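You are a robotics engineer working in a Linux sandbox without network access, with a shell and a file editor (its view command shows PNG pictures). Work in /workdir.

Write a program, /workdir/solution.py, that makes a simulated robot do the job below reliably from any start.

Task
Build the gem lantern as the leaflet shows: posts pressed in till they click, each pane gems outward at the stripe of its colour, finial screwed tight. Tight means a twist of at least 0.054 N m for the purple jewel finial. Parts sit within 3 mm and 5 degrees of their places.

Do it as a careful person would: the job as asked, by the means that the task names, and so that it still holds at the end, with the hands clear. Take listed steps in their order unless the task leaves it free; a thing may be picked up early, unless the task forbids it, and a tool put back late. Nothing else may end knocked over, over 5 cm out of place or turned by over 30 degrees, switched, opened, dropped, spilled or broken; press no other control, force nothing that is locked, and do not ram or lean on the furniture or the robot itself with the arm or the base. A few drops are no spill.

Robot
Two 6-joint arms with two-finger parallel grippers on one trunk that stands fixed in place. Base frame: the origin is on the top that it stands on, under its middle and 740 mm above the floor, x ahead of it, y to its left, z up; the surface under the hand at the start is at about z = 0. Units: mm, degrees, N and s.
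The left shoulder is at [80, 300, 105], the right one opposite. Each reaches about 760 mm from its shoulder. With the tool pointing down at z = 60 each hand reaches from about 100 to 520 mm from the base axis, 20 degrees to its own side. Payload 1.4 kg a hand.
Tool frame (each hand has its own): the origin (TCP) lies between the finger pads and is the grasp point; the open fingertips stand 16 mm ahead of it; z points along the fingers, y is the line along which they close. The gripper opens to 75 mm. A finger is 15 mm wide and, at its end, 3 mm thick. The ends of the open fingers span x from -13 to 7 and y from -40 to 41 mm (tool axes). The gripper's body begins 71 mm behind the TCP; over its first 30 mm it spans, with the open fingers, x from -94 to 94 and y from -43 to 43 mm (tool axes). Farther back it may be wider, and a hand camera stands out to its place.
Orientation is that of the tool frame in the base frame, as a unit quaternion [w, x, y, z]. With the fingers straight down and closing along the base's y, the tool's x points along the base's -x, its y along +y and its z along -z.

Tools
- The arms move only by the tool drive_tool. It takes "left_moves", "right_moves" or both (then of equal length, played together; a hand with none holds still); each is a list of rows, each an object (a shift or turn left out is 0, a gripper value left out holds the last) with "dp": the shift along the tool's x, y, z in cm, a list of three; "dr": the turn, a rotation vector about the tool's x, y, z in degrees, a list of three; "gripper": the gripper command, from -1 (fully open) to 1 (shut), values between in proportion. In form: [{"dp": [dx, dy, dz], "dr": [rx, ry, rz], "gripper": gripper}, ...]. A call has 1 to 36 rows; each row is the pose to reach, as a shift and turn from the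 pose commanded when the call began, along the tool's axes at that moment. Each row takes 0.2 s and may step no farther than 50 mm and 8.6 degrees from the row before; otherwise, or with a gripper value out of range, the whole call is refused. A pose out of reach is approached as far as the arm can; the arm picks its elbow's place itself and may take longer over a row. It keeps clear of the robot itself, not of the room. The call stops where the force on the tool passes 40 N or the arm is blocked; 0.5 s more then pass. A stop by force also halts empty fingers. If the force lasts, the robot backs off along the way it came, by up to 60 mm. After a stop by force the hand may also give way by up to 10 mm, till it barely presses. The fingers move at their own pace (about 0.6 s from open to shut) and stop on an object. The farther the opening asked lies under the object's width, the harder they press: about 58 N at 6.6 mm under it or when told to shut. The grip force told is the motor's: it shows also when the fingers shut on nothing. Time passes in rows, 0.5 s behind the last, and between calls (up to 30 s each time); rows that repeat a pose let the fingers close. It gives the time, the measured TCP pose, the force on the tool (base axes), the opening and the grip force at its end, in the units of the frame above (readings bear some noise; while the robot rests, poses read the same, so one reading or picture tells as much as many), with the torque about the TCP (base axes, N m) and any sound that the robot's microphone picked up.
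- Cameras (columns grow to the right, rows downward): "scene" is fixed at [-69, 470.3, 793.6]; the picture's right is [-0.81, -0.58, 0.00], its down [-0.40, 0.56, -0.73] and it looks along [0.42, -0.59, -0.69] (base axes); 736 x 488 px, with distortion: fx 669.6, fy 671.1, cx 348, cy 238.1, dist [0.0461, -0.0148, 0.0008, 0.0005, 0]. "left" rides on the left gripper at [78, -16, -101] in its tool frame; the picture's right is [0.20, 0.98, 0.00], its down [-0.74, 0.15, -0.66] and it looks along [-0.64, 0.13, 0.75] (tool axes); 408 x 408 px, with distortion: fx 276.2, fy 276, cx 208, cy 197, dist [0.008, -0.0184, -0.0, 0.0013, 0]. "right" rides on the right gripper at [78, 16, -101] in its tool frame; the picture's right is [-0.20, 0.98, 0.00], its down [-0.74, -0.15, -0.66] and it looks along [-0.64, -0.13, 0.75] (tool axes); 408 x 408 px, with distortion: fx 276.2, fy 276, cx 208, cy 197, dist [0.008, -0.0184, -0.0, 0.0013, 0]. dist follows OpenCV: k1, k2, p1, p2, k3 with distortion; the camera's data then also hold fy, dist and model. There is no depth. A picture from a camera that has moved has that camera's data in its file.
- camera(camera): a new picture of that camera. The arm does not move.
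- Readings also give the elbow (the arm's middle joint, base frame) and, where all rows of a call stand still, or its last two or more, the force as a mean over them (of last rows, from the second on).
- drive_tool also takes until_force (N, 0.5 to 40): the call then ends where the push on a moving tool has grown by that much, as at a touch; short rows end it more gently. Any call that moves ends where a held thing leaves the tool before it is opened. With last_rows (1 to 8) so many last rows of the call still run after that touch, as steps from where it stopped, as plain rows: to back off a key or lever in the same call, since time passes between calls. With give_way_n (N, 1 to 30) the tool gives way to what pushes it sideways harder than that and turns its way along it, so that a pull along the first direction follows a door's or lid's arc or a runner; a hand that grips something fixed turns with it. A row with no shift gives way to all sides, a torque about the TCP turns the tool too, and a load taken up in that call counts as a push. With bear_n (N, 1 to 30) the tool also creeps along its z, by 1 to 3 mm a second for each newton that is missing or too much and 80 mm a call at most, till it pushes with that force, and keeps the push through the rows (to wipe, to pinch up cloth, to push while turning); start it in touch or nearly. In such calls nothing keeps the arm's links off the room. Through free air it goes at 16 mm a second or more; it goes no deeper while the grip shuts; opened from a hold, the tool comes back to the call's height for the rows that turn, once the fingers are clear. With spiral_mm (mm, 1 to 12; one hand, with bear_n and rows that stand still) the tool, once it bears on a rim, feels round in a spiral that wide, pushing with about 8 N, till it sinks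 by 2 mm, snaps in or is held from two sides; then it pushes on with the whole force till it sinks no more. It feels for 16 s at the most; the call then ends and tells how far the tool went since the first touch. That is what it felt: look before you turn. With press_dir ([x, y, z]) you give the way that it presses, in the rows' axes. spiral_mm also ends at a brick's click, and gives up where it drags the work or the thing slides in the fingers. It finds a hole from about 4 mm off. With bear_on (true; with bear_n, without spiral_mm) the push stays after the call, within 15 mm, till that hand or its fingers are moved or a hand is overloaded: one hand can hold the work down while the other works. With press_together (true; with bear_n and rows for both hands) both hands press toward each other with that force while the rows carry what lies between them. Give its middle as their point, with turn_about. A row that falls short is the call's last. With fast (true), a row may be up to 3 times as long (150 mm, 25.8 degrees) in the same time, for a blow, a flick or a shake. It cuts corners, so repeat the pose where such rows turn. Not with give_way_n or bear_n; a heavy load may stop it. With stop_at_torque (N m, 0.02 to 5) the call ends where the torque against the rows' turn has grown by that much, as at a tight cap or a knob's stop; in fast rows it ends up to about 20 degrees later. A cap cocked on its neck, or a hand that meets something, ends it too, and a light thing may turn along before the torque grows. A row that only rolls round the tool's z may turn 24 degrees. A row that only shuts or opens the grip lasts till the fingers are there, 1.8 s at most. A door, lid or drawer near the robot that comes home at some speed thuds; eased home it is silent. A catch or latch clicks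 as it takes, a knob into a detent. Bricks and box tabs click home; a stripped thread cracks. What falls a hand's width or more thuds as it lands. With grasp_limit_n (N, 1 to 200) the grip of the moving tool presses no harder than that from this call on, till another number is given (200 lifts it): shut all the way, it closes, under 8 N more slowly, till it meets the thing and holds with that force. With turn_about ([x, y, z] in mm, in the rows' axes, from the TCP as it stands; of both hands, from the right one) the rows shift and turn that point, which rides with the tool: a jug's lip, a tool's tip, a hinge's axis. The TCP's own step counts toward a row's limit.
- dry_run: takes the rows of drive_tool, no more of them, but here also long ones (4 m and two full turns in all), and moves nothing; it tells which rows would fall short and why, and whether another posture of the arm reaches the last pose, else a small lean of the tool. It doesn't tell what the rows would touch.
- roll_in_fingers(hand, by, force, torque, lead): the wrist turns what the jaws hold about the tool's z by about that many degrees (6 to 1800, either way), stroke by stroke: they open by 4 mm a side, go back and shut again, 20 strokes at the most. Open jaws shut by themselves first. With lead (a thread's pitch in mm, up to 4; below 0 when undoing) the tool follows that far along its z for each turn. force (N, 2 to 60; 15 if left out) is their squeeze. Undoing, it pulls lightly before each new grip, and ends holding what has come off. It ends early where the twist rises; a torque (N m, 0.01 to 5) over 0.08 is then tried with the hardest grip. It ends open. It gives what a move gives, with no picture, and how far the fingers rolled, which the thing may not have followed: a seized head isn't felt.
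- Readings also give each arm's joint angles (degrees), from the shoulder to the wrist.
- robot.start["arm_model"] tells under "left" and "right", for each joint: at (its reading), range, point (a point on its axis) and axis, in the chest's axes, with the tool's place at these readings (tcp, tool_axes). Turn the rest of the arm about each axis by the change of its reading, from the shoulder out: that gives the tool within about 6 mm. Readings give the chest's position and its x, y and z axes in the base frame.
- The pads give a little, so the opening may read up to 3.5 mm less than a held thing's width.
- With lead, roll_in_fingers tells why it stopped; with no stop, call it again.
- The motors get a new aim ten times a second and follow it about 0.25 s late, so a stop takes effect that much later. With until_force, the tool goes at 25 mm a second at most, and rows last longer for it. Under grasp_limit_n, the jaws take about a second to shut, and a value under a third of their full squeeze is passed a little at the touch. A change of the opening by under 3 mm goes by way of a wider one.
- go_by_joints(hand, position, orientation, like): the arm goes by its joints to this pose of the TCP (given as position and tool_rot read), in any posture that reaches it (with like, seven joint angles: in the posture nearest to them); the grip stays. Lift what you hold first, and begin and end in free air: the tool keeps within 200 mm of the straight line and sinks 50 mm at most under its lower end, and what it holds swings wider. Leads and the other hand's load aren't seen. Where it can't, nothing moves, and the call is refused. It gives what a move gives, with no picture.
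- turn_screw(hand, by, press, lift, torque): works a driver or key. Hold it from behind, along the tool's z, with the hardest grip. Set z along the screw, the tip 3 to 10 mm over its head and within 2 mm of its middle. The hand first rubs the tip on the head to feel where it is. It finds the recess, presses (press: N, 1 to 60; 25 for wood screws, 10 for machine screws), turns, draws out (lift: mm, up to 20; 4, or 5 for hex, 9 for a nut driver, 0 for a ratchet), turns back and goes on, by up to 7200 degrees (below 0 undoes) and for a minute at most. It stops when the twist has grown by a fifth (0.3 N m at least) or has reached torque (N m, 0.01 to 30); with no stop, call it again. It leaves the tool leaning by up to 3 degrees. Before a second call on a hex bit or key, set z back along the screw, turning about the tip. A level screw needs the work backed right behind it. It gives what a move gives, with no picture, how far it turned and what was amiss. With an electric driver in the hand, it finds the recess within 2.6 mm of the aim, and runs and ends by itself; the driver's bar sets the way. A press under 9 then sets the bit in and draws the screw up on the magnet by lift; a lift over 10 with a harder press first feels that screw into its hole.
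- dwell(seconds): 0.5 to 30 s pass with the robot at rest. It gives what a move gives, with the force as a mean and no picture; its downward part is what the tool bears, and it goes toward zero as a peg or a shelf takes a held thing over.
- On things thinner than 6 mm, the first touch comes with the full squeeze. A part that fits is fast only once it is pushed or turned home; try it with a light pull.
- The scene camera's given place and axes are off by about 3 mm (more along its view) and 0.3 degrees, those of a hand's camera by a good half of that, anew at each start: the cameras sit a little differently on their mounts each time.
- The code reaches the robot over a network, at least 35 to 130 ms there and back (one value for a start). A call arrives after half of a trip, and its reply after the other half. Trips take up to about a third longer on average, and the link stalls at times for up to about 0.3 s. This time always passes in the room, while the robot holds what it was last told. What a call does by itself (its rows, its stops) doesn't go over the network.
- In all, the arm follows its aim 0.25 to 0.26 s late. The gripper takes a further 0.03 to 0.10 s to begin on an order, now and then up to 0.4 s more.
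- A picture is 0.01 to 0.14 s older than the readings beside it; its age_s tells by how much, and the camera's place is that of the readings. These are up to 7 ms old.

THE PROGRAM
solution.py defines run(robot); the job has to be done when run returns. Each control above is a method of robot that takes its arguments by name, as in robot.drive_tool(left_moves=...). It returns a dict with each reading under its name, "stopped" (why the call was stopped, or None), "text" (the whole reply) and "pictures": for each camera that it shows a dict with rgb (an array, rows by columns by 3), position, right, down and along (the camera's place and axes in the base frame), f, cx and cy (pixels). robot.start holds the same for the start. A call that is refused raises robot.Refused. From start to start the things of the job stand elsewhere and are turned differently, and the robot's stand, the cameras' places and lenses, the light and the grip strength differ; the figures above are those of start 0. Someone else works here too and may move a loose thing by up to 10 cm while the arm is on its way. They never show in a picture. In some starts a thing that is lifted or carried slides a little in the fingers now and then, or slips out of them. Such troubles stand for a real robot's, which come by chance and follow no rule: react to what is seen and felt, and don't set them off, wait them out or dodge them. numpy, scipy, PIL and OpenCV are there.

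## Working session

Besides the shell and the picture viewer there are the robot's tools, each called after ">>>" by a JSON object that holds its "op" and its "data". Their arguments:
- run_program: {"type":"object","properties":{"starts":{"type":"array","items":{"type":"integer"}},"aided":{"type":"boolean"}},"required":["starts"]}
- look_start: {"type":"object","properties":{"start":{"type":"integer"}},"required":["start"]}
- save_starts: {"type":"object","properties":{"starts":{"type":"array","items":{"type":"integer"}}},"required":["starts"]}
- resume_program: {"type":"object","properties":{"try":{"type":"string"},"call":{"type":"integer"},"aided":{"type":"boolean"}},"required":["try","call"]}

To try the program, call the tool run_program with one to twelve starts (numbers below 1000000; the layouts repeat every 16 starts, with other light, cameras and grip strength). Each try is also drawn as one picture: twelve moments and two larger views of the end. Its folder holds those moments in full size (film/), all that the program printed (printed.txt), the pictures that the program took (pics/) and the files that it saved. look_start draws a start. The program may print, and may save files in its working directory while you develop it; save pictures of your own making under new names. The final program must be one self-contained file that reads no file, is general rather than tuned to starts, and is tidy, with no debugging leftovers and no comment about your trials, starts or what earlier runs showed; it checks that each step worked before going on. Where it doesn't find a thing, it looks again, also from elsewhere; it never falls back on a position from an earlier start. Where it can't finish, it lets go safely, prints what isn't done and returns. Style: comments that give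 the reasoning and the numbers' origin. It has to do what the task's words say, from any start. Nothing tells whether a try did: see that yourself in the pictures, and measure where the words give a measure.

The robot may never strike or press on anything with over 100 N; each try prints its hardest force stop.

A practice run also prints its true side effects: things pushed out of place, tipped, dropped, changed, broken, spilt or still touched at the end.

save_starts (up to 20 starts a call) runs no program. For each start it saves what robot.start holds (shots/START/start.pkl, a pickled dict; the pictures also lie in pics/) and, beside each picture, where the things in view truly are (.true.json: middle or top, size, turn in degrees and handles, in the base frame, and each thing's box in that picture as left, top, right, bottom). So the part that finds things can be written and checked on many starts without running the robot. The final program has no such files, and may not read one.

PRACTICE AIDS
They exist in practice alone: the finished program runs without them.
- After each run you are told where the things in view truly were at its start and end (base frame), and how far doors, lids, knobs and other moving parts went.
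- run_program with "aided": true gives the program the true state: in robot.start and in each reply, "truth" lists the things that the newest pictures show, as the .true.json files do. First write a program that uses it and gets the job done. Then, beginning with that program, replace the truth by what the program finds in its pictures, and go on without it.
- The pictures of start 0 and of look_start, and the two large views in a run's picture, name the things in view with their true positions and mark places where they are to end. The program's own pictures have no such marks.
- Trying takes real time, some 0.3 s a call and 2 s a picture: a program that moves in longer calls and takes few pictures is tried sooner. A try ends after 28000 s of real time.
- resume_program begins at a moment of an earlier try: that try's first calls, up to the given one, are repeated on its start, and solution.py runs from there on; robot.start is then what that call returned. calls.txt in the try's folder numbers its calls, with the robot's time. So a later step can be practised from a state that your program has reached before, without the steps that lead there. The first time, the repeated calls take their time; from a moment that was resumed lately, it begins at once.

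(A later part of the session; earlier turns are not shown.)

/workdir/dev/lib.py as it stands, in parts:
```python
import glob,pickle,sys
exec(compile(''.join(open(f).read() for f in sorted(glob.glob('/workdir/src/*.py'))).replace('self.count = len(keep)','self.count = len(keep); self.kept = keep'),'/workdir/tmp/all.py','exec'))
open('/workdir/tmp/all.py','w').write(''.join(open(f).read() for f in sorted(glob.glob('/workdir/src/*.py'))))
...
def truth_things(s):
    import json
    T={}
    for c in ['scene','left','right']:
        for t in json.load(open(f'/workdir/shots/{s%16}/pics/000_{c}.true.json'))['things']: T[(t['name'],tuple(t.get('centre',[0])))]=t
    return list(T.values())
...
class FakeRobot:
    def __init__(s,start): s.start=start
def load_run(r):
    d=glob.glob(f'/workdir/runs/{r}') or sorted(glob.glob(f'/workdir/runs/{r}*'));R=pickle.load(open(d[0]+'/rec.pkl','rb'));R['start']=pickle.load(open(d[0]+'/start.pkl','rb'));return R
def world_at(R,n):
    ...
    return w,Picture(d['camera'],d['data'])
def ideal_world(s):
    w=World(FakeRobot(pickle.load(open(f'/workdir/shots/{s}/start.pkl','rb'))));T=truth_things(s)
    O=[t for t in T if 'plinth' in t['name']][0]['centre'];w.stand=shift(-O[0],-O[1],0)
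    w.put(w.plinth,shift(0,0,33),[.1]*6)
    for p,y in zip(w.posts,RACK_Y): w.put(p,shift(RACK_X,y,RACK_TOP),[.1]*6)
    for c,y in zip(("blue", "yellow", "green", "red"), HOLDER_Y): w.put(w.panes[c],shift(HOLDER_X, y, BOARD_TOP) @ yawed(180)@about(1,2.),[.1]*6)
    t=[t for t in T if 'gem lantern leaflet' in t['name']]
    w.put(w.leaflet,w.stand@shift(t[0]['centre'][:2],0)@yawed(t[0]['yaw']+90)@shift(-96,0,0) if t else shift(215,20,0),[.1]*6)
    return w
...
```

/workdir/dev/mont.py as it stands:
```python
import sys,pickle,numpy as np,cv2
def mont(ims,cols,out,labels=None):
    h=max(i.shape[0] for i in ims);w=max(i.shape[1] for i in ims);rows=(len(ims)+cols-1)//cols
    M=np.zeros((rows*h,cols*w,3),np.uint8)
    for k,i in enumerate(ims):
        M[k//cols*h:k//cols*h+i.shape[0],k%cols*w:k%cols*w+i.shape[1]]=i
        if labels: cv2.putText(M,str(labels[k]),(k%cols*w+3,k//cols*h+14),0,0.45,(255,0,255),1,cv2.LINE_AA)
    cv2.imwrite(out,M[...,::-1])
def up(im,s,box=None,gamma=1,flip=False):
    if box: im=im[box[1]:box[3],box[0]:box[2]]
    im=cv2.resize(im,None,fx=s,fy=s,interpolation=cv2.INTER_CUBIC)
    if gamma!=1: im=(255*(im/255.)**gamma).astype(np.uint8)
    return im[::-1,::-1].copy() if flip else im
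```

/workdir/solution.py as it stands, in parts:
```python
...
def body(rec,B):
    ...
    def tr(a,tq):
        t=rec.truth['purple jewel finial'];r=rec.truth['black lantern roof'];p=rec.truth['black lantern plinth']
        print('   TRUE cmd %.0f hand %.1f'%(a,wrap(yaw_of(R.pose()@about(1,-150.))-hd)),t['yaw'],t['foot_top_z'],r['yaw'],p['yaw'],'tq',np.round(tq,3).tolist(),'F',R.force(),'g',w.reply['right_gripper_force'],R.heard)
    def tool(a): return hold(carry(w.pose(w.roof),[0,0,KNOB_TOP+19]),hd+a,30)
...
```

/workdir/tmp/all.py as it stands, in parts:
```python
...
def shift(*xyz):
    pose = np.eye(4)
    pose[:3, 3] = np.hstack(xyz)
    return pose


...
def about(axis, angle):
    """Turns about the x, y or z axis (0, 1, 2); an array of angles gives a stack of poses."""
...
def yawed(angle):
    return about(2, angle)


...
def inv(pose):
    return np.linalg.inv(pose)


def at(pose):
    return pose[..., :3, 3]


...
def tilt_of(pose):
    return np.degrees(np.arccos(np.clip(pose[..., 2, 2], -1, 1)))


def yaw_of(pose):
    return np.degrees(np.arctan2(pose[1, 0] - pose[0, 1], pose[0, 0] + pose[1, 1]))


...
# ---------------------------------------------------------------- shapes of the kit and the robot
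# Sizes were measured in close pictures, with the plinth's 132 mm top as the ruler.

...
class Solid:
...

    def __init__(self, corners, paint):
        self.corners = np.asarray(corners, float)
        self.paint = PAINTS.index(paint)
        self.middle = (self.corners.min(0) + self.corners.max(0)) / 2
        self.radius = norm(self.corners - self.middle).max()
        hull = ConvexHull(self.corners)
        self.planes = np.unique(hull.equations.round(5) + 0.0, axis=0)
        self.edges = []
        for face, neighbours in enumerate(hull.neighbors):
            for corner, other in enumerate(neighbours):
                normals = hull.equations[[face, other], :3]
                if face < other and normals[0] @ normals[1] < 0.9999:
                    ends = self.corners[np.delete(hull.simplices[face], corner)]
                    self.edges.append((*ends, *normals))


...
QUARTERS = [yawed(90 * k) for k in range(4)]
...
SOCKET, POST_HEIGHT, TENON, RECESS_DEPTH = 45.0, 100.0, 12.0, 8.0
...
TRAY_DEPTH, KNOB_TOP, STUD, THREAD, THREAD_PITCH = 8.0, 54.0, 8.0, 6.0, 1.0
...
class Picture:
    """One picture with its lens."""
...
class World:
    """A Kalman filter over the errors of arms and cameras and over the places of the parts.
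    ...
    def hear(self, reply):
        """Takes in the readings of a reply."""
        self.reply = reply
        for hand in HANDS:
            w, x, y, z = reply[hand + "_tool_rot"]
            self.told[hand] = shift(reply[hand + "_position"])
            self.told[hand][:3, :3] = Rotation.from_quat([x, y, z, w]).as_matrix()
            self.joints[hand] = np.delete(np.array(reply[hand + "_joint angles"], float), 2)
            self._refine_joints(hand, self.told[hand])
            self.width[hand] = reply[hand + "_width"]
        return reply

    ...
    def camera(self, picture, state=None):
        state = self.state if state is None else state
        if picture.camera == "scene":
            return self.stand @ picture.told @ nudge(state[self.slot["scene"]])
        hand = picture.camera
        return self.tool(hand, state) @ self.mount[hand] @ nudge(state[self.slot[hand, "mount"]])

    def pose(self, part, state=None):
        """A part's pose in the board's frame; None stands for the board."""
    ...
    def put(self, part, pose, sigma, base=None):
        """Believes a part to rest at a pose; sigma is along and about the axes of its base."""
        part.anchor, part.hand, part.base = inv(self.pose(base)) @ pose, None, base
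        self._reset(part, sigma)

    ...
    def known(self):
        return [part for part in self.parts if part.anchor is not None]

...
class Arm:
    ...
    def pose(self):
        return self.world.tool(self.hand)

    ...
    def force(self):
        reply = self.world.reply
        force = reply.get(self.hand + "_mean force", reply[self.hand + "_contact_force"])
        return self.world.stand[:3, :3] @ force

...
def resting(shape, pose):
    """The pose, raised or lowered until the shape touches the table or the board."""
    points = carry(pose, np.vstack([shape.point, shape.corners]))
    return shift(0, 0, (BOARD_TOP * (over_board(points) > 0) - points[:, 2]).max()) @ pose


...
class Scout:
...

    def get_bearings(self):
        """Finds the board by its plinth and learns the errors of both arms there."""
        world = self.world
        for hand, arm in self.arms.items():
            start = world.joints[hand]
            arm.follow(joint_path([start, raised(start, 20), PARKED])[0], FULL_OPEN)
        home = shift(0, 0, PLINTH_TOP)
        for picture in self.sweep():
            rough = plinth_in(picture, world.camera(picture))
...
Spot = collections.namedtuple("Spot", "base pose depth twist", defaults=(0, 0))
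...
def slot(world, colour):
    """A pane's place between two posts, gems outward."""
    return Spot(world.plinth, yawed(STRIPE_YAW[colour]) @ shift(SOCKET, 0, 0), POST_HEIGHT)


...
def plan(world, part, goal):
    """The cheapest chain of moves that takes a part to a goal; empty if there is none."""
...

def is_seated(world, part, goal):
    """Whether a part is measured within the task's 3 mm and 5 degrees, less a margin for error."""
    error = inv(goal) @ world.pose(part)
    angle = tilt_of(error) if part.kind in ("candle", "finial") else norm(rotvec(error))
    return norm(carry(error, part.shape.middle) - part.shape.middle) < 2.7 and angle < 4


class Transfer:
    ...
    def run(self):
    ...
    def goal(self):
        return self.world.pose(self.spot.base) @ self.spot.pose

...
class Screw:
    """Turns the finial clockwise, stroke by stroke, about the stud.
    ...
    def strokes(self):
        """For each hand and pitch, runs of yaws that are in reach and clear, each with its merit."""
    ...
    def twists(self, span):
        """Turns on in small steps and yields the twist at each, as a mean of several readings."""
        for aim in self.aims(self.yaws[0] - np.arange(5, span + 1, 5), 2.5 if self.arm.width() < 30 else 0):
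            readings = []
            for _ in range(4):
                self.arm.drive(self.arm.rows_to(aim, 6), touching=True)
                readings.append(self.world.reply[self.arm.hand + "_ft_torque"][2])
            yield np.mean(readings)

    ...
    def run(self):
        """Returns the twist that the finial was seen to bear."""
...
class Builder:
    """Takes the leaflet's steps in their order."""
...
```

```bash
cd /workdir; cat > dev/harness.py <<'E'
"""development wrapper: logs calls, pictures and beliefs"""
import glob,pickle,sys,os,time,types,traceback,json
import numpy as np
def load():
    src=''.join(open(f).read() for f in sorted(glob.glob('/workdir/frozen/*.py')))
    fn=os.path.abspath('all.py') if '/runs/' in os.getcwd() else '/workdir/tmp/all.py'
    open(fn,'w').write(src)
    m=types.ModuleType('sol');sys.modules['sol']=m;exec(compile(src,fn,'exec'),m.__dict__);return m
S=load()
np.set_printoptions(precision=1,suppress=True,linewidth=200)
def fmt(P): return '%s r%s'%(S.at(P).round(1),np.r_[np.degrees(P[:2,2]),S.yaw_of(P)].round(1))
class Rec:
    def __init__(s,robot,start=None,n0=0):
        s.r=robot;s.start=start or robot.start;s.Refused=robot.Refused;s.n=n0;s.world=None;s.truth={};s.open=None;s.file=open('rec2.pkl','wb');s.t=0
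        s.note(robot.start);s.t0=time.time();pickle.dump(s.start,open('start.pkl','wb'))
    def note(s,r):
        for t in r.get('truth') or []:
            if isinstance(t,dict) and 'name' in t and 'centre' in t:
                o=s.truth.get(t['name']);s.truth[t['name']]=t
                if o and 'post' not in t['name'] and (np.abs(np.subtract(o['centre'],t['centre'])).max()>1.5 or abs(o.get('tilt',0)-t.get('tilt',0))>2):
                    O=[b for n,b in s.truth.items() if 'project board' in n][0]['centre']
                    print('   TRUE',t['name'],np.array(t['centre'])-[O[0]-35,O[1],0],t.get('yaw'),t.get('tilt'))
    def flush(s):
        if s.open is not None:
            w=s.world;d=s.open;s.open=None
            d['cam']=w.camera(S.Picture(d['camera'],d['data']));d['parts']={p.name:w.pose(p) for p in w.known()};d['belief']=belief(w);d['stand']=w.stand.copy()
            d['data']={k:v for k,v in d['data'].items() if k!='rgb'};pickle.dump(('pic',d),s.file);s.file.flush()
    def __getattr__(s,name):
        def call(**kw):
            s.flush()
            r=getattr(s.r,name)(**kw);s.n+=1
            who='>'.join(f.name for f in traceback.extract_stack() if f.filename.endswith('all.py') and f.name not in('run','drive','snap','build','attempt','install','advance','seat'))
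            pickle.dump(('log',(s.n,name,kw,{k:v for k,v in r.items() if k!='pictures'})),s.file)
            if name=='camera':
                c=kw['camera'];s.open=dict(n=s.n,camera=c,data=r['pictures'][c],truth=r.get('truth'),who=who);print(s.n,'PIC',c,who)
            else:
                h=kw.get('hand') or ('left' if 'left_moves' in kw else 'right');s.t=r['time_s']
                extra=[l for l in r['text'].split('\n') if not l.startswith(('left_','right_','chest','time_s','head','left joints','right joints'))]
                f=r.get(h+'_mean force',r[h+'_contact_force'])
                print(s.n,h[0].upper(),who,len(kw.get(h+'_moves',[])),' '.join('%s=%s'%(k,v) for k,v in kw.items() if 'moves' not in k and 'dir' not in k),'t%.0f'%r['time_s'],np.array(r[h+'_position']),'F',np.array(f),'tz %.2f'%r[h+'_ft_torque'][2],'w',r[h+'_width'],'g%.0f'%r[h+'_gripper_force'],'STOP '+r['stopped'] if r['stopped'] else '',' '.join(extra)[:300])
            s.note(r)
            return r
        return call
def enc(v):
    if isinstance(v,S.Part): return ('part',v.name)
    if isinstance(v,S.Spot): return ('spot',[enc(x) for x in v])
    return v
def dec(w,v):
    if isinstance(v,tuple) and v and v[0]=='part': return [q for q in w.parts if q.name==v[1]][0]
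    if isinstance(v,tuple) and v and v[0]=='spot': return S.Spot(*[dec(w,x) for x in v[1]])
    return v
def belief(w):
    return dict(state=w.state.copy(),spread=w.spread.astype(np.float64),stand=w.stand.copy(),mount=dict(w.mount),told=dict(w.told),joints=dict(w.joints),width=dict(w.width),
        parts=[{k:enc(v) for k,v in p.__dict__.items() if k!='shape'} for p in w.parts])
def restore(w,b):
    w.state=b['state'].copy();w.spread=b['spread'].copy();w.stand=b['stand'].copy();w.mount=dict(b['mount']);w.told=dict(b['told']);w.joints=dict(b['joints']);w.width=dict(b['width'])
    for p,d in zip(w.parts,b['parts']): p.__dict__.update({k:dec(w,v) for k,v in d.items()})
def spy(owner,name,after=None,before=None):
    f=getattr(owner,name,None)
    if f is None: return
    def g(*a,**k):
        if before: before(*a,**k)
        r=f(*a,**k)
        if after: after(r,*a,**k)
        return r
    setattr(owner,name,g)
def instrument(rec):
    W=S.World;init=W.__init__;meas=W.measure
    def i2(self,robot): init(self,robot);rec.world=self
    def m2(self,picture,part=None,*a,**k):
        c0=self.camera(picture)
        sh=meas(self,picture,part,*a,**k)
        if sh is not None:
            print('      ',part.name if part else 'board','%.2f'%sh,(fmt(self.pose(part))+' sd%s'%np.sqrt(np.diag(self.spread)[self.slot[part]]) if part else ''),'dcam',S.at(self.camera(picture))-S.at(c0),'own %s'%self.state[self.slot[part]] if part and part.hand else '')
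        return sh
    W.__init__=i2;W.measure=m2
    spy(S,'plan',lambda r,w,p,g:print('PLAN',p.name,[(m.hand,round(float(m.cost),1),round(180-S.tilt_of(m.grasp))) for m in r]))
    spy(S,'is_seated',lambda r,w,p,g:print('SEATED',p.name,r,fmt(S.inv(g)@w.pose(p))))
    spy(S.Transfer,'strain',lambda r,T,h:print('     strain at %.1f: %.1f slack %.1f'%(h,r,T.slack),S.at(S.inv(T.goal())@T.world.pose(T.part))))
    spy(S.Transfer,'on_stud',lambda r,T:print('     ON_STUD',r))
    spy(S.Scout,'examine',lambda r,s,p,P:print('EXAMINED',p.name,r,fmt(P),fmt(s.world.pose(p)) if r else ''))
    spy(S,'fits_at',lambda r,v,p,x:print('     fits',p.name,x,[(round(float(f.merit),1),round(f.share,2),round(S.tilt_of(f.pose))) for f in r[:3]]))
    spy(S.Builder,'advance',before=lambda B,p,g:checkpoint(rec,str(rec.n),B.arms))
    spy(S.Screw,'__init__',before=lambda s,w,arms:checkpoint(rec,str(rec.n),arms))
    spy(S.Scout,'get_bearings',lambda r,s:checkpoint(rec,str(rec.n),s.arms))
def session(robot,body,start=None,n0=0):
    out=sys.stdout;sys.stdout=open('out.txt','w',1)
    def p2(*a): print('!',*a);print(rec.n,*a,file=out)
    S.print=p2
    rec=Rec(robot,start,n0);instrument(rec);c0=time.process_time()
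    try: body(rec)
    except Exception: traceback.print_exc(file=sys.stdout);print(traceback.format_exc()[-400:],file=out)
    rec.flush();rec.file.close()
    print('calls',rec.n,'real %.0f'%(time.time()-rec.t0),'cpu %.0f'%(time.process_time()-c0),file=out)
    sys.stdout=out
def true_pose(rec,part):
    O=[t for n,t in rec.truth.items() if 'project board' in n][0]['centre']
    t=[t for n,t in rec.truth.items() if part.name in n]
    if t: return S.shift(np.array(t[0]['centre'])-[O[0]-35,O[1],0])@S.yawed(t[0]['yaw'])@S.shift(0,0,-t[0]['size'][2]/2)
def checkpoint(rec,name,arms):
    rec.flush();os.makedirs('ck',exist_ok=True);pickle.dump(dict(n=rec.n,belief=belief(rec.world),aims={h:a.aim for h,a in arms.items()},truth=rec.truth),open(f'ck/{name}.pkl','wb'));print('CK',name)
def resumed(robot,run,n,body=None):
    d=glob.glob('/workdir/runs/'+run)[0];c=pickle.load(open(f'{d}/ck/{n}.pkl','rb'))
    def b(rec):
        rec.truth={**c['truth'],**rec.truth}
        B=S.Builder(rec);restore(B.world,c['belief'])
        for h,a in B.arms.items(): a.aim=c['aims'][h]
        if body: return body(rec,B)
        S.Builder=lambda robot:B;S.run(rec)
    session(robot,b,pickle.load(open(d+'/start.pkl','rb')),c['n'])
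E
cat > dev/use.sh <<'E'
#!/bin/bash
# use.sh [RUN N] | final : freezes src and writes solution.py
cd /workdir; rm -rf frozen; cp -r src frozen
if [ "$1" = final ]; then cat src/*.py > solution.py
else
echo "import sys; sys.path.insert(0,'/workdir/dev')
from harness import *" > solution.py
if [ -n "$1" ]; then echo "def run(robot): resumed(robot,'$1',$2)" >> solution.py; else echo "def run(robot): session(robot,S.run)" >> solution.py; fi
fi
cat src/*.py > tmp/whole.py; python -m pyflakes tmp/whole.py 2>/dev/null || python tmp/whole.py
E
chmod +x dev/use.sh; python - <<'E'
p='/workdir/dev/lib.py';s=open(p).read()
a=s.index('def load_run');b=s.index('def ideal_world')
s=s[:a]+'''class Lazy(dict):
    def __missing__(s,k):
        from PIL import Image
        return np.array(Image.open(s['file']))
def load_run(r):
    d=(glob.glob(f'/workdir/runs/{r}') or sorted(glob.glob(f'/workdir/runs/{r}*')))[0]
    if glob.glob(d+'/rec.pkl'): R=pickle.load(open(d+'/rec.pkl','rb'))
    else:
        R=dict(pics=[],log=[]);f=open(d+'/rec2.pkl','rb')
        while True:
            try: k,v=pickle.load(f)
            except Exception: break
            R['pics' if k=='pic' else 'log'].append(v)
        files=[g for g in sorted(glob.glob(d+'/pics/*.png'),key=lambda g:int(g.split('/')[-1].split('_')[0])) if '/000_' not in g]
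        for v,g in zip(R['pics'],files): v['data']=Lazy(v['data'],file=g);assert v['camera'] in g
    R['start']=pickle.load(open(d+'/start.pkl','rb'));R['dir']=d;return R
def dec(w,v):
    if isinstance(v,tuple) and v and v[0]=='part': return [q for q in w.parts if q.name==v[1]][0]
    if isinstance(v,tuple) and v and v[0]=='spot': return Spot(*[dec(w,x) for x in v[1]])
    return v
def world_of(R,b):
    w=World(FakeRobot(R['start']))
    w.state=b['state'].copy();w.spread=b['spread'].copy();w.stand=b['stand'].copy();w.mount=dict(b['mount']);w.told=dict(b['told']);w.joints=dict(b['joints']);w.width=dict(b['width'])
    for p,q in zip(w.parts,b['parts']): p.__dict__.update({k:dec(w,v) for k,v in q.items()})
    return w
def world_at(R,n):
    d=[d for d in R['pics'] if d['n']<=n][-1];return world_of(R,d['belief']),Picture(d['camera'],d['data'])
def world_ck(R,n): return world_of(R,pickle.load(open(R['dir']+f'/ck/{n}.pkl','rb'))['belief'])
'''+s[b:]
open(p,'w').write(s)
E
dev/use.sh; cd dev; cat > t18.py <<'E'
from lib import *
import time
def place(w,s):
    for t in truth_things(s):
        for p in (w.candle,w.roof,w.finial):
            if p.name in t['name']:
                P=w.stand@shift(t['centre'])@yawed(t['yaw'])@about(1,90. if t.get('tilt',0)>45 else 0.)@shift(-p.shape.middle)
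                w.put(p,resting(p.shape,P),[.1]*6)
for s in range(16):
    w=ideal_world(s);place(w,s);out=[];t0=time.time()
    def inst(p,g):
        if p.anchor is None: out.append('?');m=None
        else:
            m=plan(w,p,g);out.append('+'.join('%s%.1f'%(x.hand[0],x.cost) for x in m) or 'NONE')
        sp=m[-1].spot if m else g
        w.put(p,w.pose(sp.base)@sp.pose,[.1]*6,sp.base);p.built=True
    inst(w.candle, Spot(w.plinth, shift(0, 0, -RECESS_DEPTH), RECESS_DEPTH))
    for post, quarter in zip(w.posts, (3, 2, 0, 1)): inst(post, Spot(w.plinth, QUARTERS[quarter] @ shift(SOCKET, SOCKET, 0), TENON))
    def awk(c):
        m=plan(w,w.panes[c],slot(w,c));return len(m),sum(x.cost for x in m)
    for step in (("yellow", "blue"), ("red", "green")):
        for c in sorted(step,key=awk,reverse=True): out.append(c[0].upper());inst(w.panes[c],slot(w,c))
    inst(w.roof, Spot(w.plinth, shift(0, 0, POST_HEIGHT - TRAY_DEPTH), TRAY_DEPTH))
    inst(w.finial, Spot(w.roof, shift(0, 0, KNOB_TOP), STUD, 60))
    sc=Screw.__new__(Screw);sc.world=w;sc.finial=w.finial;b=max(sc.strokes(),key=lambda s:s[0])
    print(s,' '.join(out),'screw',b[1],b[2],b[3][[0,-1]].round(),'%.0fs'%(time.time()-t0))
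E
python t18.py
```

```text
0 r0.6 r0.6 r0.6 r0.7 r0.7 B r2.4+r3.4 Y r1.2 R r2.7 G r1.1 r0.7 ? screw right 25 [ 73. -32.] 3s
1 r0.6 r0.6 r0.6 r0.7 r0.7 B r2.4+r3.4 Y r1.2 R r2.7 G r1.1 r0.7 r1.4 screw right 25 [ 73. -32.] 3s
2 r0.6 r0.6 r0.6 r0.7 r0.7 B r2.4+r3.4 Y r1.2 R r2.7 G r1.1 r0.7 r1.4 screw right 25 [ 73. -32.] 3s
3 r0.6 r0.7 r0.8 l1.0 l0.6 B l1.7+r1.5 Y r3.0 R r1.5 G r1.2 r1.0 r4.0 screw right 30 [ 98. -22.] 4s
4 l0.6 l0.7 l0.6 l0.6 l0.5 B l1.4 Y l1.2 G r1.4+l1.5 R r1.4 l1.0 l2.0 screw left 30 [ 21. -99.] 3s
5 r0.7 l0.9 l0.6 l0.6 l0.5 Y l1.4 B l1.3 G r2.4 R r1.3 r1.1 r1.8 screw left 25 [  7. -98.] 3s
6 r1.0 l0.6 l0.6 l0.6 l0.5 B l1.3 Y l1.2 R r1.6 G l1.3 l0.8 l1.8 screw left 25 [ 15. -90.] 3s
7 r0.6 r0.6 r0.6 r0.7 r0.7 B r2.4+r3.4 Y r1.2 R r2.7 G r1.1 r0.7 r1.4 screw right 25 [ 73. -32.] 3s
8 r0.6 r0.6 r0.6 r0.7 r0.7 B r2.4+r3.4 Y r1.2 R r2.7 G r1.1 r0.7 r1.4 screw right 25 [ 73. -32.] 4s
9 r0.7 r0.6 r0.6 r0.7 r0.7 B r2.4+r3.4 Y r1.2 R r2.7 G r1.1 r0.7 ? screw right 25 [ 73. -32.] 3s
10 r0.6 r0.6 r0.6 r0.7 r0.7 B r2.4+r3.4 Y r1.2 R r2.7 G r1.1 r0.7 r1.5+l3.8 screw right 25 [ 73. -32.] 4s
11 r2.9 r0.6 r0.6 r0.7 r0.7 B r2.4+r3.4 Y r1.2 R r2.7 G r1.1 r0.8 r1.4 screw right 25 [ 73. -32.] 4s
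12 l0.6 l0.9 l0.6 l0.6 l0.5 Y l1.4 B l1.3 G r2.4 R r1.3 l1.0 r1.9 screw left 25 [  7. -98.] 3s
13 r0.6 r0.8 l0.8 l0.9 l0.6 Y l4.3 B l1.7 R r1.3 G r1.3 r1.0 ? screw right 25 [97. -8.] 4s
14 r0.6 r0.7 r0.8 l1.0 l0.6 B l1.7+r1.5 Y r3.0 R r1.5 G r1.2 r0.9 r1.4 screw right 30 [ 98. -22.] 4s
15 r0.6 r0.6 r0.6 r0.7 r0.7 B r2.4+r3.4 Y r1.2 R r2.7 G r1.1 r0.7 r1.4 screw right 25 [ 73. -32.] 4s
```

>>> {"op": "run_program", "data": {"starts": [0,3,5,11], "aided": true}}

```text
start 0: the program ran to its end; ended at 837 s after 491 calls; force stops 0; side effects: lantern green is still touched; picture: runs/018_start0/film.png
truly, at the start (base frame, mm): battery candle middle [415.0, -174.0, 38.0], turned 106.0 degrees; blue gem pane middle [403.0, 105.0, 58.0], turned -90.0 degrees; yellow gem pane middle [403.0, -15.0, 58.0], turned -90.0 degrees; green gem pane middle [403.0, -395.0, 58.0], turned -90.0 degrees; red gem pane middle [403.0, -515.0, 58.0], turned -90.0 degrees; black lantern roof middle [219.0, -448.0, 40.0], turned -41.0 degrees; grooved corner post middle [260.0, 110.0, 70.0], turned -90.0 degrees; grooved corner post middle [260.0, 60.0, 70.0], turned -90.0 degrees; grooved corner post middle [260.0, 10.0, 70.0], turned -90.0 degrees; grooved corner post middle [260.0, -40.0, 70.0], turned -90.0 degrees; white washing basket middle [415.0, 340.0, 30.0], turned -90.0 degrees; pink t-shirt middle [314.0, 335.0, 36.0], its own corners (two of the hem, then the upper outer ends) [[307.0, 399.0, 5.0], [294.0, 367.0, 6.0], [333.0, 257.0, 5.0], [282.0, 413.0, 6.0]], the middle of its top edge [346.0, 394.0, 37.0], 20% lying open; black lantern plinth middle [310.0, -205.0, 21.0], turned -90.0 degrees; lantern project board middle [345.0, -205.0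, 16.0], turned -90.0 degrees; yellow t-shirt middle [558.0, 335.0, 36.0], its own corners (two of the hem, then the upper outer ends) [[551.0, 399.0, 5.0], [538.0, 367.0, 6.0], [577.0, 257.0, 5.0], [526.0, 413.0, 6.0]], the middle of its top edge [590.0, 394.0, 37.0], 20% lying open; gem lantern leaflet middle [636.0, -110.0, 133.0], turned -89.0 degrees
truly, at the end (base frame, mm): battery candle middle [301.0, -210.0, 54.0], turned 100.0 degrees; blue gem pane middle [347.0, -207.0, 82.0], turned 94.0 degrees; yellow gem pane middle [298.0, -164.0, 82.0], turned -176.0 degrees; green gem pane middle [233.0, -403.0, 296.0], turned -30.0 degrees; red gem pane middle [267.0, -209.0, 82.0], turned -88.0 degrees; black lantern roof middle [219.0, -448.0, 40.0], turned -41.0 degrees; grooved corner post middle [253.0, -168.0, 77.0], turned -175.0 degrees; grooved corner post middle [343.0, -162.0, 77.0], turned -176.0 degrees; grooved corner post middle [259.0, -258.0, 77.0], turned -176.0 degrees; grooved corner post middle [349.0, -252.0, 77.0], turned -176.0 degrees; purple jewel finial middle [236.0, -593.0, 25.0], turned 171.0 degrees; pink t-shirt middle [314.0, 335.0, 36.0], its own corners (two of the hem, then the upper outer ends) [[307.0, 399.0, 5.0], [294.0, 367.0, 6.0], [333.0, 257.0, 5.0], [282.0, 413.0, 6.0]], the middle of its top edge [346.0, 394.0, 37.0], 20% lying open; black lantern plinth middle [301.0, -210.0, 21.0], turned -86.0 degrees; white washing basket middle [415.0, 340.0, 30.0], turned -90.0 degrees; lantern project board middle [346.0, -205.0, 16.0], turned -90.0 degrees; yellow t-shirt middle [558.0, 335.0, 36.0], its own corners (two of the hem, then the upper outer ends) [[551.0, 399.0, 5.0], [538.0, 367.0, 6.0], [577.0, 257.0, 5.0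], [526.0, 413.0, 6.0]], the middle of its top edge [590.0, 394.0, 37.0], 20% lying open
346 The green pane doesn't go in
405 The green pane doesn't go in
490 The green pane doesn't go in
490 Gave up: the green pane doesn't go in
491 Not done: green pane, roof, finial
calls 491 real 826 cpu 33

start 3: the program ran to its end; ended at 168 s after 65 calls; force stops 1, the hardest at 40 N; side effects: none; picture: runs/018_start3/film.png
truly, at the start (base frame, mm): battery candle middle [198.0, -141.0, 33.0], turned -179.0 degrees; blue gem pane middle [403.0, 205.0, 58.0], turned -90.0 degrees; yellow gem pane middle [403.0, 85.0, 58.0], turned -90.0 degrees; green gem pane middle [403.0, -295.0, 58.0], turned -90.0 degrees; red gem pane middle [403.0, -415.0, 58.0], turned -90.0 degrees; black lantern roof middle [194.0, -317.0, 38.0], turned -13.0 degrees; grooved corner post middle [260.0, 210.0, 70.0], turned -90.0 degrees; grooved corner post middle [260.0, 160.0, 70.0], turned -90.0 degrees; grooved corner post middle [260.0, 110.0, 70.0], turned -90.0 degrees; grooved corner post middle [260.0, 60.0, 70.0], turned -90.0 degrees; purple jewel finial middle [259.0, -582.0, 13.0], turned 2.0 degrees; white washing basket middle [415.0, 440.0, 30.0], turned -90.0 degrees; pink t-shirt middle [314.0, 435.0, 36.0], its own corners (two of the hem, then the upper outer ends) [[307.0, 499.0, 5.0], [294.0, 467.0, 6.0], [333.0, 357.0, 5.0], [282.0, 513.0, 6.0]], the middle of its top edge [346.0, 494.0, 37.0], 20% lying open; yellow t-shirt middle [558.0, 435.0, 36.0], its own corners (two of the hem, then the upper outer ends) [[551.0, 499.0, 5.0], [538.0, 467.0, 6.0], [577.0, 357.0, 5.0], [526.0, 513.0, 6.0]], the middle of its top edge [590.0, 494.0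, 37.0], 20% lying open; black lantern plinth middle [310.0, -105.0, 21.0], turned -90.0 degrees; lantern project board middle [345.0, -105.0, 16.0], turned -90.0 degrees
truly, at the end (base frame, mm): battery candle middle [198.0, -141.0, 33.0], turned -179.0 degrees; blue gem pane middle [403.0, 205.0, 58.0], turned -90.0 degrees; yellow gem pane middle [403.0, 85.0, 58.0], turned -90.0 degrees; green gem pane middle [403.0, -295.0, 58.0], turned -90.0 degrees; red gem pane middle [403.0, -415.0, 58.0], turned -90.0 degrees; black lantern roof middle [194.0, -317.0, 38.0], turned -13.0 degrees; grooved corner post middle [260.0, 210.0, 70.0], turned -90.0 degrees; grooved corner post middle [260.0, 160.0, 70.0], turned -90.0 degrees; grooved corner post middle [260.0, 110.0, 70.0], turned -90.0 degrees; grooved corner post middle [260.0, 60.0, 70.0], turned -90.0 degrees; purple jewel finial middle [259.0, -582.0, 13.0], turned 2.0 degrees; pink t-shirt middle [314.0, 435.0, 36.0], its own corners (two of the hem, then the upper outer ends) [[307.0, 499.0, 5.0], [294.0, 467.0, 6.0], [333.0, 357.0, 5.0], [282.0, 513.0, 6.0]], the middle of its top edge [346.0, 494.0, 37.0], 20% lying open; white washing basket middle [415.0, 440.0, 30.0], turned -90.0 degrees; black lantern plinth middle [310.0, -105.0, 21.0], turned -90.0 degrees
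56 The right hand was stopped on its way
60 The right hand was stopped on its way
64 The right hand was stopped on its way
64 Gave up: the right hand was stopped on its way
65 Not done: candle, post 1, post 2, post 3, post 4, blue pane, yellow pane, red pane, green pane, roof, finial
calls 65 real 149 cpu 17

start 5: the program ran to its end; ended at 1279 s after 936 calls; force stops 0; side effects: none; picture: runs/018_start5/film.png
truly, at the start (base frame, mm): battery candle middle [300.0, -109.0, 38.0], turned 178.0 degrees; blue gem pane middle [403.0, 355.0, 58.0], turned -90.0 degrees; yellow gem pane middle [403.0, 235.0, 58.0], turned -90.0 degrees; green gem pane middle [403.0, -145.0, 58.0], turned -90.0 degrees; red gem pane middle [403.0, -265.0, 58.0], turned -90.0 degrees; black lantern roof middle [277.0, -227.0, 40.0], turned 93.0 degrees; grooved corner post middle [260.0, 360.0, 70.0], turned -90.0 degrees; grooved corner post middle [260.0, 310.0, 70.0], turned -90.0 degrees; grooved corner post middle [260.0, 260.0, 70.0], turned -90.0 degrees; grooved corner post middle [260.0, 210.0, 70.0], turned -90.0 degrees; purple jewel finial middle [314.0, -338.0, 25.0], turned -116.0 degrees; lantern project board middle [345.0, 45.0, 16.0], turned -90.0 degrees; black lantern plinth middle [310.0, 45.0, 21.0], turned -90.0 degrees; white washing basket middle [415.0, 590.0, 30.0], turned -90.0 degrees; pink t-shirt middle [314.0, 585.0, 36.0], its own corners (two of the hem, then the upper outer ends) [[307.0, 649.0, 5.0], [294.0, 617.0, 6.0], [333.0, 507.0, 5.0], [282.0, 663.0, 6.0]], the middle of its top edge [346.0, 644.0, 37.0], 20% lying open; gem lantern leaflet middle [614.0, 45.0, 133.0], turned -86.0 degrees
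truly, at the end (base frame, mm): green gem pane middle [309.0, -1.0, 82.0], turned 0.0 degrees; black lantern roof middle [310.0, 45.0, 156.0], turned 179.0 degrees; grooved corner post middle [265.0, 90.0, 77.0], turned -180.0 degrees; grooved corner post middle [265.0, 0.0, 77.0], turned 180.0 degrees; grooved corner post middle [354.0, 0.0, 77.0], turned -90.0 degrees; purple jewel finial middle [310.0, 45.0, 195.0], turned -84.0 degrees; pink t-shirt middle [314.0, 585.0, 36.0], its own corners (two of the hem, then the upper outer ends) [[307.0, 649.0, 5.0], [294.0, 617.0, 6.0], [333.0, 507.0, 5.0], [282.0, 663.0, 6.0]], the middle of its top edge [346.0, 644.0, 37.0], 20% lying open; white washing basket middle [415.0, 590.0, 30.0], turned -90.0 degrees
935 The finial bears a twist of 0.16 N m
936 Done: the lantern is built
calls 936 real 1335 cpu 28

start 11: the program ran to its end; ended at 1373 s after 1020 calls; force stops 0; side effects: none; picture: runs/018_start11/film.png
truly, at the start (base frame, mm): battery candle middle [169.0, -528.0, 19.0], turned 93.0 degrees; blue gem pane middle [403.0, 105.0, 58.0], turned -90.0 degrees; yellow gem pane middle [403.0, -15.0, 58.0], turned -90.0 degrees; green gem pane middle [403.0, -395.0, 58.0], turned -90.0 degrees; red gem pane middle [403.0, -515.0, 58.0], turned -90.0 degrees; black lantern roof middle [499.0, -504.0, 38.0], turned 162.0 degrees; grooved corner post middle [260.0, 110.0, 70.0], turned -90.0 degrees; grooved corner post middle [260.0, 60.0, 70.0], turned -90.0 degrees; grooved corner post middle [260.0, 10.0, 70.0], turned -90.0 degrees; grooved corner post middle [260.0, -40.0, 70.0], turned -90.0 degrees; purple jewel finial middle [293.0, -595.0, 25.0], turned -132.0 degrees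; white washing basket middle [415.0, 340.0, 30.0], turned -90.0 degrees; pink t-shirt middle [314.0, 335.0, 36.0], its own corners (two of the hem, then the upper outer ends) [[307.0, 399.0, 5.0], [294.0, 367.0, 6.0], [333.0, 257.0, 5.0], [282.0, 413.0, 6.0]], the middle of its top edge [346.0, 394.0, 37.0], 20% lying open; black lantern plinth middle [310.0, -205.0, 21.0], turned -90.0 degrees; lantern project board middle [345.0, -205.0, 16.0], turned -90.0 degrees; yellow t-shirt middle [558.0, 335.0, 36.0], its own corners (two of the hem, then the upper outer ends) [[551.0, 399.0, 5.0], [538.0, 367.0, 6.0], [577.0, 257.0, 5.0], [526.0, 413.0, 6.0]], the middle of its top edge [590.0, 394.0, 37.0], 20% lying open
truly, at the end (base frame, mm): blue gem pane middle [356.0, -205.0, 82.0], turned 90.0 degrees; yellow gem pane middle [311.0, -159.0, 82.0], turned 180.0 degrees; red gem pane middle [264.0, -204.0, 82.0], turned -90.0 degrees; black lantern roof middle [310.0, -205.0, 156.0], turned 179.0 degrees; grooved corner post middle [265.0, -159.0, 77.0], turned -179.0 degrees; grooved corner post middle [355.0, -250.0, 77.0], turned -180.0 degrees; purple jewel finial middle [310.0, -205.0, 195.0], turned -21.0 degrees; pink t-shirt middle [314.0, 335.0, 36.0], its own corners (two of the hem, then the upper outer ends) [[307.0, 399.0, 5.0], [294.0, 367.0, 6.0], [333.0, 257.0, 5.0], [282.0, 413.0, 6.0]], the middle of its top edge [346.0, 394.0, 37.0], 20% lying open; black lantern plinth middle [310.0, -205.0, 21.0], turned -90.0 degrees; white washing basket middle [415.0, 340.0, 30.0], turned -90.0 degrees; lantern project board middle [345.0, -205.0, 16.0], turned -90.0 degrees; yellow t-shirt middle [558.0, 335.0, 36.0], its own corners (two of the hem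, then the upper outer ends) [[551.0, 399.0, 5.0], [538.0, 367.0, 6.0], [577.0, 257.0, 5.0], [526.0, 413.0, 6.0]], the middle of its top edge [590.0, 394.0, 37.0], 20% lying open
307 Lost the roof; looking for it
1019 The finial bears a twist of 0.14 N m
1020 Done: the lantern is built
calls 1020 real 1472 cpu 32
```

```bash
cd /workdir; cat > dev/lg.sh <<'E'
#!/bin/bash
# lg.sh RUN from to [grep -v pattern]
awk -v a=$2 -v b=$3 '/^[0-9]+ /{n=$1} n>=a&&n<=b' /workdir/runs/$1/out.txt | grep -vE "${4:-^CK}" | sed -E 's/ dcam \[[^]]*\]//; s/ sd\[[^]]*\]//; s/ +/ /g; s/\[ /[/g' | cut -c1-${W:-190}
E
chmod +x dev/lg.sh; dev/lg.sh 018_start3 20 60 "board|plinth"; cd dev; python show.py 018_start3 50:58 s=1.2 c=3
```

```text
20 L get_bearings>look_at>travel>follow 17 t45 [352.1 170.7 220.1] F [0.8 -0.6 0.2] tz -0.01 w 75.3 g0 
21 PIC left get_bearings>look_at>look
CK 21
22 PIC scene check_loose_parts>look
23 L check_loose_parts>find>sweep>park>travel>follow 15 t49 [221.4 393.4 323.1] F [0.6 -0.5 0.2] tz 0.01 w 75.3 g0 
24 PIC scene check_loose_parts>find>sweep
 fits roof [-193.5 -388. 25. ] [(-40.0, 0.03, 1), (-42.1, 0.06, 2), (-44.4, 0.02, 2)]
25 R check_loose_parts>find>sweep>park>travel>follow 15 t53 [212.6 -191.9 323.2] F [-0.5 0.9 -0. ] tz -0.01 w 75.0 g0 
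26 L check_loose_parts>find>sweep>park>travel>follow 15 t57 [214.5 192.4 323. ] F [0.6 0.9 -1.7] tz -0.02 w 75.3 g0 
27 PIC scene check_loose_parts>find>sweep
 fits roof [-115.5 -220. 25. ] [(60.1, 0.9, 5), (59.5, 0.9, 6), (56.7, 0.9, 5)]
28 L check_loose_parts>find>examine>close_ups>look_at>park>travel>follow 15 t61 [222.7 394.3 322. ] F [0.5 -0.4 -0.4] tz 0.03 w 75.3 g0 
29 R check_loose_parts>find>examine>close_ups>look_at>travel>follow 20 t66 [195.1 -318. 134.9] F [0.3 0.2 0.1] tz -0.02 w 75.0 g0 
30 PIC right check_loose_parts>find>examine>close_ups>look_at>look
 fits roof [-114.7 -212.7 25.2] [(113.5, 0.9, 5), (111.8, 0.91, 5), (110.6, 0.91, 5)]
 fits roof [-118.5 -229. 25. ] [(113.5, 0.92, 5), (111.2, 0.91, 5), (88.4, 0.91, 5)]
31 R check_loose_parts>find>examine>close_ups>look_at>travel>follow 18 t72 [193.1 -317.2 134.1] F [-0.6 -0.5 -0.5] tz 0.01 w 75.0 g0 
32 PIC right check_loose_parts>find>examine>close_ups>look_at>look
 roof 0.84 [-113. -212.6 7.4] r[-4.8 0.4 77.3] 
EXAMINED roof True [-113.1 -212.8 8.3] r[-5.4 0.5 76.8] [-113. -212.6 7.4] r[-4.8 0.4 77.3]
33 R check_loose_parts>find>sweep>park>travel>follow 18 t76 [223.3 -393.9 322.7] F [-0.5 -0.7 -0.9] tz 0.04 w 75.0 g0 
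34 PIC scene check_loose_parts>find>sweep
 fits candle [-118.5 17. 25. ] [(-0.2, 0.48, 92), (-0.4, 0.46, 89), (-0.8, 0.48, 89)]
 fits candle [-118.5 344. 25. ] [(-0.6, 0.46, 2), (-1.0, 0.39, 89), (-1.1, 0.56, 87)]
 fits candle [-244.5 59. 25. ] [(0.0, 0, 90), (0.0, 0, 90), (0.0, 0, 89)]
 fits candle [298.5 356. 25. ] [(0.0, 0, 85), (-2.4, 0.12, 90), (-2.7, 0.21, 91)]
 fits candle [-1.5 -595. 25. ] [(-3.7, 0.31, 90), (-4.1, 0.31, 90), (-4.2, 0.29, 89)]
 fits candle [172.5 290. 25. ] [(-1.4, 0.48, 90), (-1.4, 0.35, 1), (-1.8, 0.5, 88)]
35 R check_loose_parts>find>sweep>park>travel>follow 15 t82 [213. -191.1 323.6] F [0. -0.6 -0.1] tz 0.00 w 75.0 g0 
36 L check_loose_parts>find>sweep>park>travel>follow 15 t85 [213. 192.8 324.6] F [0.3 0.6 0.1] tz -0.01 w 75.3 g0 
37 PIC scene check_loose_parts>find>sweep
 fits candle [-229.5 104. 25. ] [(0.0, 0, 95), (0.0, 0, 90), (0.0, 0, 90)]
 fits candle [-295.5 -334. 25. ] [(-10.7, 0.0, 91), (-10.7, 0.0, 90), (-11.4, 0.0, 90)]
 fits candle [-1.5 -595. 25. ] [(-1.6, 0.4, 89), (-3.6, 0.33, 92), (-3.8, 0.29, 92)]
 fits candle [295.5 356. 25. ] [(0.0, 0, 85), (-1.8, 0.2, 90), (-2.5, 0.36, 3)]
 fits candle [-301.5 263. 25. ] [(-7.8, 0.0, 90), (-9.4, 0.0, 90), (-9.5, 0.0, 90)]
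 fits candle [307.5 -607. 25. ] [(-6.2, 0.37, 96), (-7.2, 0.29, 93), (-7.3, 0.32, 91)]
38 R check_loose_parts>find>sweep>park>travel>follow 21 t91 [109.5 -481.4 321.7] F [0.5 0.3 0.9] tz 0.02 w 75.0 g0 
39 L check_loose_parts>find>sweep>park>travel>follow 21 t96 [109.8 481. 321. ] F [0. -0.2 -0.8] tz -0.03 w 75.3 g0 
40 PIC scene check_loose_parts>find>sweep
 fits candle [-232.5 155. 25. ] [(5.0, 0.84, 91), (4.8, 0.71, 90), (3.5, 0.79, 89)]
 fits candle [-1.5 -595. 25. ] [(-2.1, 0.42, 88), (-4.0, 0.34, 89), (-4.1, 0.31, 90)]
 fits candle [307.5 -607. 25. ] [(-6.6, 0.33, 95), (-7.0, 0.32, 91), (-7.1, 0.35, 87)]
 fits candle [301.5 -133. 25. ] [(3.9, 0.85, 91), (2.4, 0.68, 91), (1.7, 0.72, 92)]
 fits candle [295.5 356. 25. ] [(0.0, 0, 85), (-2.1, 0.36, 2), (-3.5, 0.16, 89)]
 fits candle [-226.5 -481. 25. ] [(-6.9, 0.11, 91), (-9.8, 0.0, 87), (-10.0, 0.2, 91)]
41 L check_loose_parts>find>survey>look_at>park>travel>follow 12 t100 [223.3 393.7 322.6] F [-0.1 0.9 0.2] tz -0.02 w 75.3 g0 
42 R check_loose_parts>find>survey>look_at>travel>follow 22 t106 [255.1 -160.6 218.2] F [0.5 -0. 0.5] tz 0.01 w 75.0 g0 
43 PIC right check_loose_parts>find>survey>look_at>look
 fits candle [307.5 -139. 25. ] [(-1.4, 0.47, 91), (-1.6, 0.39, 91), (-2.5, 0.1, 88)]
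 fits candle [205.5 -106. 25. ] [(-6.7, 0.27, 95), (-8.5, 0.38, 93), (-9.3, 0.23, 90)]
 fits candle [202.5 -43. 25. ] [(-0.8, 0.67, 92), (-1.5, 0.46, 92), (-2.0, 0.57, 91)]
44 R check_loose_parts>find>survey>look_at>travel>follow 10 t109 [269.3 -6.5 219.2] F [0.4 0.2 0.4] tz 0.00 w 75.0 g0 
45 PIC right check_loose_parts>find>survey>look_at>look
 fits candle [169.5 335. 25. ] [(1.1, 0.61, 91), (0.1, 0.45, 88), (0.0, 0, 90)]
 fits candle [151.5 35. 25. ] [(-2.9, 0.46, 85), (-2.9, 0.44, 84), (-4.7, 0.4, 86)]
 fits candle [-121.5 326. 25. ] [(-0.4, 0.45, 91), (-5.2, 0.32, 87), (-6.0, 0.29, 88)]
 fits candle [289.5 341. 25. ] [(0.0, 0, 101), (-2.5, 0.31, 91), (-3.3, 0.9, 90)]
 fits candle [217.5 287. 25. ] [(0.3, 0.72, 89), (0.0, 0, 90), (0.0, 0, 98)]
 fits candle [292.5 419. 25. ] [(2.2, 0.65, 89), (1.0, 0.53, 88), (0.7, 0.51, 91)]
46 R check_loose_parts>find>survey>look_at>park>travel>follow 20 t116 [224.1 -393.9 322.7] F [0.7 0.6 0.5] tz -0.01 w 75.0 g0 
47 L check_loose_parts>find>survey>look_at>travel>follow 23 t121 [129.2 -39.6 222.4] F [-0.2 1.9 -1.7] tz -0.01 w 75.3 g0 
48 PIC left check_loose_parts>find>survey>look_at>look
 fits candle [-127.5 35. 25. ] [(-8.9, 0.32, 95), (-10.5, 0.3, 93), (-10.8, 0.32, 96)]
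 fits candle [-127.5 -625. 25. ] [(-4.9, 0.17, 0), (-5.2, 0.09, 89), (-5.5, 0.16, 89)]
 fits candle [-193.5 -118. 25. ] [(-0.8, 0.42, 91), (-4.2, 0.38, 95), (-4.6, 0.32, 91)]
 fits candle [-118.5 -529. 25. ] [(0.0, 0, 90), (-2.0, 0.31, 90), (-4.0, 0.29, 0)]
 fits candle [-109.5 -43. 25. ] [(27.0, 0.91, 21), (15.6, 0.8, 87), (12.2, 0.64, 3)]
 fits candle [-139.5 -328. 25. ] [(-1.9, 0.49, 90), (-3.1, 0.4, 90), (-3.1, 0.28, 95)]
49 L check_loose_parts>find>examine>close_ups>look_at>park>travel>follow 23 t128 [224.1 394.7 323. ] F [0.8 -0.5 1.6] tz 0.01 w 75.3 g0 
50 R check_loose_parts>find>examine>close_ups>look_at>travel>follow 16 t132 [201.9 -145.3 129.1] F [0.4 0.2 0.3] tz 0.00 w 75.0 g0 
51 PIC right check_loose_parts>find>examine>close_ups>look_at>look
 fits candle [-107.1 -37.9 22.5] [(32.8, 0.94, 23), (21.9, 0.7, 5), (16.3, 0.91, 15)]
52 R check_loose_parts>find>examine>close_ups>look_at>travel>follow 18 t137 [198.6 -146.3 130.9] F [0.2 0.4 0.4] tz -0.03 w 75.0 g0 
53 PIC right check_loose_parts>find>examine>close_ups>look_at>look
 candle 0.84 [-101.6 -35.7 6.5] r[-20.7 -0.2 3.4] 
EXAMINED candle True [-100.6 -38.3 5.7] r[-20.6 1.2 4.5] [-101.6 -35.7 6.5] r[-20.7 -0.2 3.4]
54 R check_loose_parts>find>sweep>park>travel>follow 24 t143 [224.4 -394.3 322.5] F [0.3 0.8 -1.5] tz -0.02 w 75.0 g0 
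55 PIC scene check_loose_parts>find>sweep
 fits finial [-52.5 -472. 25. ] [(25.5, 0.89, 75), (21.2, 0.87, 74), (18.4, 0.78, 6)]
56 R check_loose_parts>find>examine>close_ups>look_at>travel>follow 18 t147 [269.4 -566.2 140.4] F [0. 0.1 0.2] tz -0.02 w 75.0 g0 STOP stopped in row 15 (right hand): the force on the tool 
! The right hand was stopped on its way
57 PIC scene check_loose_parts>look
 roof 0.82 [-112.9 -212.4 7.1] r[-5. 0.4 77.2] 
 roof 0.82 [-112.7 -212.2 7.2] r[-5. 0.6 76.7] 
 candle 0.87 [-101.6 -35.8 6.5] r[-20.7 -0.1 3.5] 
 candle 0.87 [-100.7 -36.2 6.3] r[-21.6 0.8 1.6] 
58 R check_loose_parts>find>sweep>park>travel>follow 17 t151 [223.1 -395.1 322.2] F [-0.6 -0.5 -0.3] tz 0.01 w 75.0 g0 stops so far: 1, the hardest at 40 N
59 PIC scene check_loose_parts>find>sweep
 fits finial [-52.5 -472. 25. ] [(23.6, 0.87, 74), (20.9, 0.87, 73), (18.6, 0.91, 5)]
60 R check_loose_parts>find>examine>close_ups>look_at>travel>follow 18 t155 [267.6 -561.4 142.1] F [-1.1 3.1 0. ] tz 0.00 w 75.0 g0 STOP stopped in row 16 (right hand): the arm was blocked (
! The right hand was stopped on its way
```

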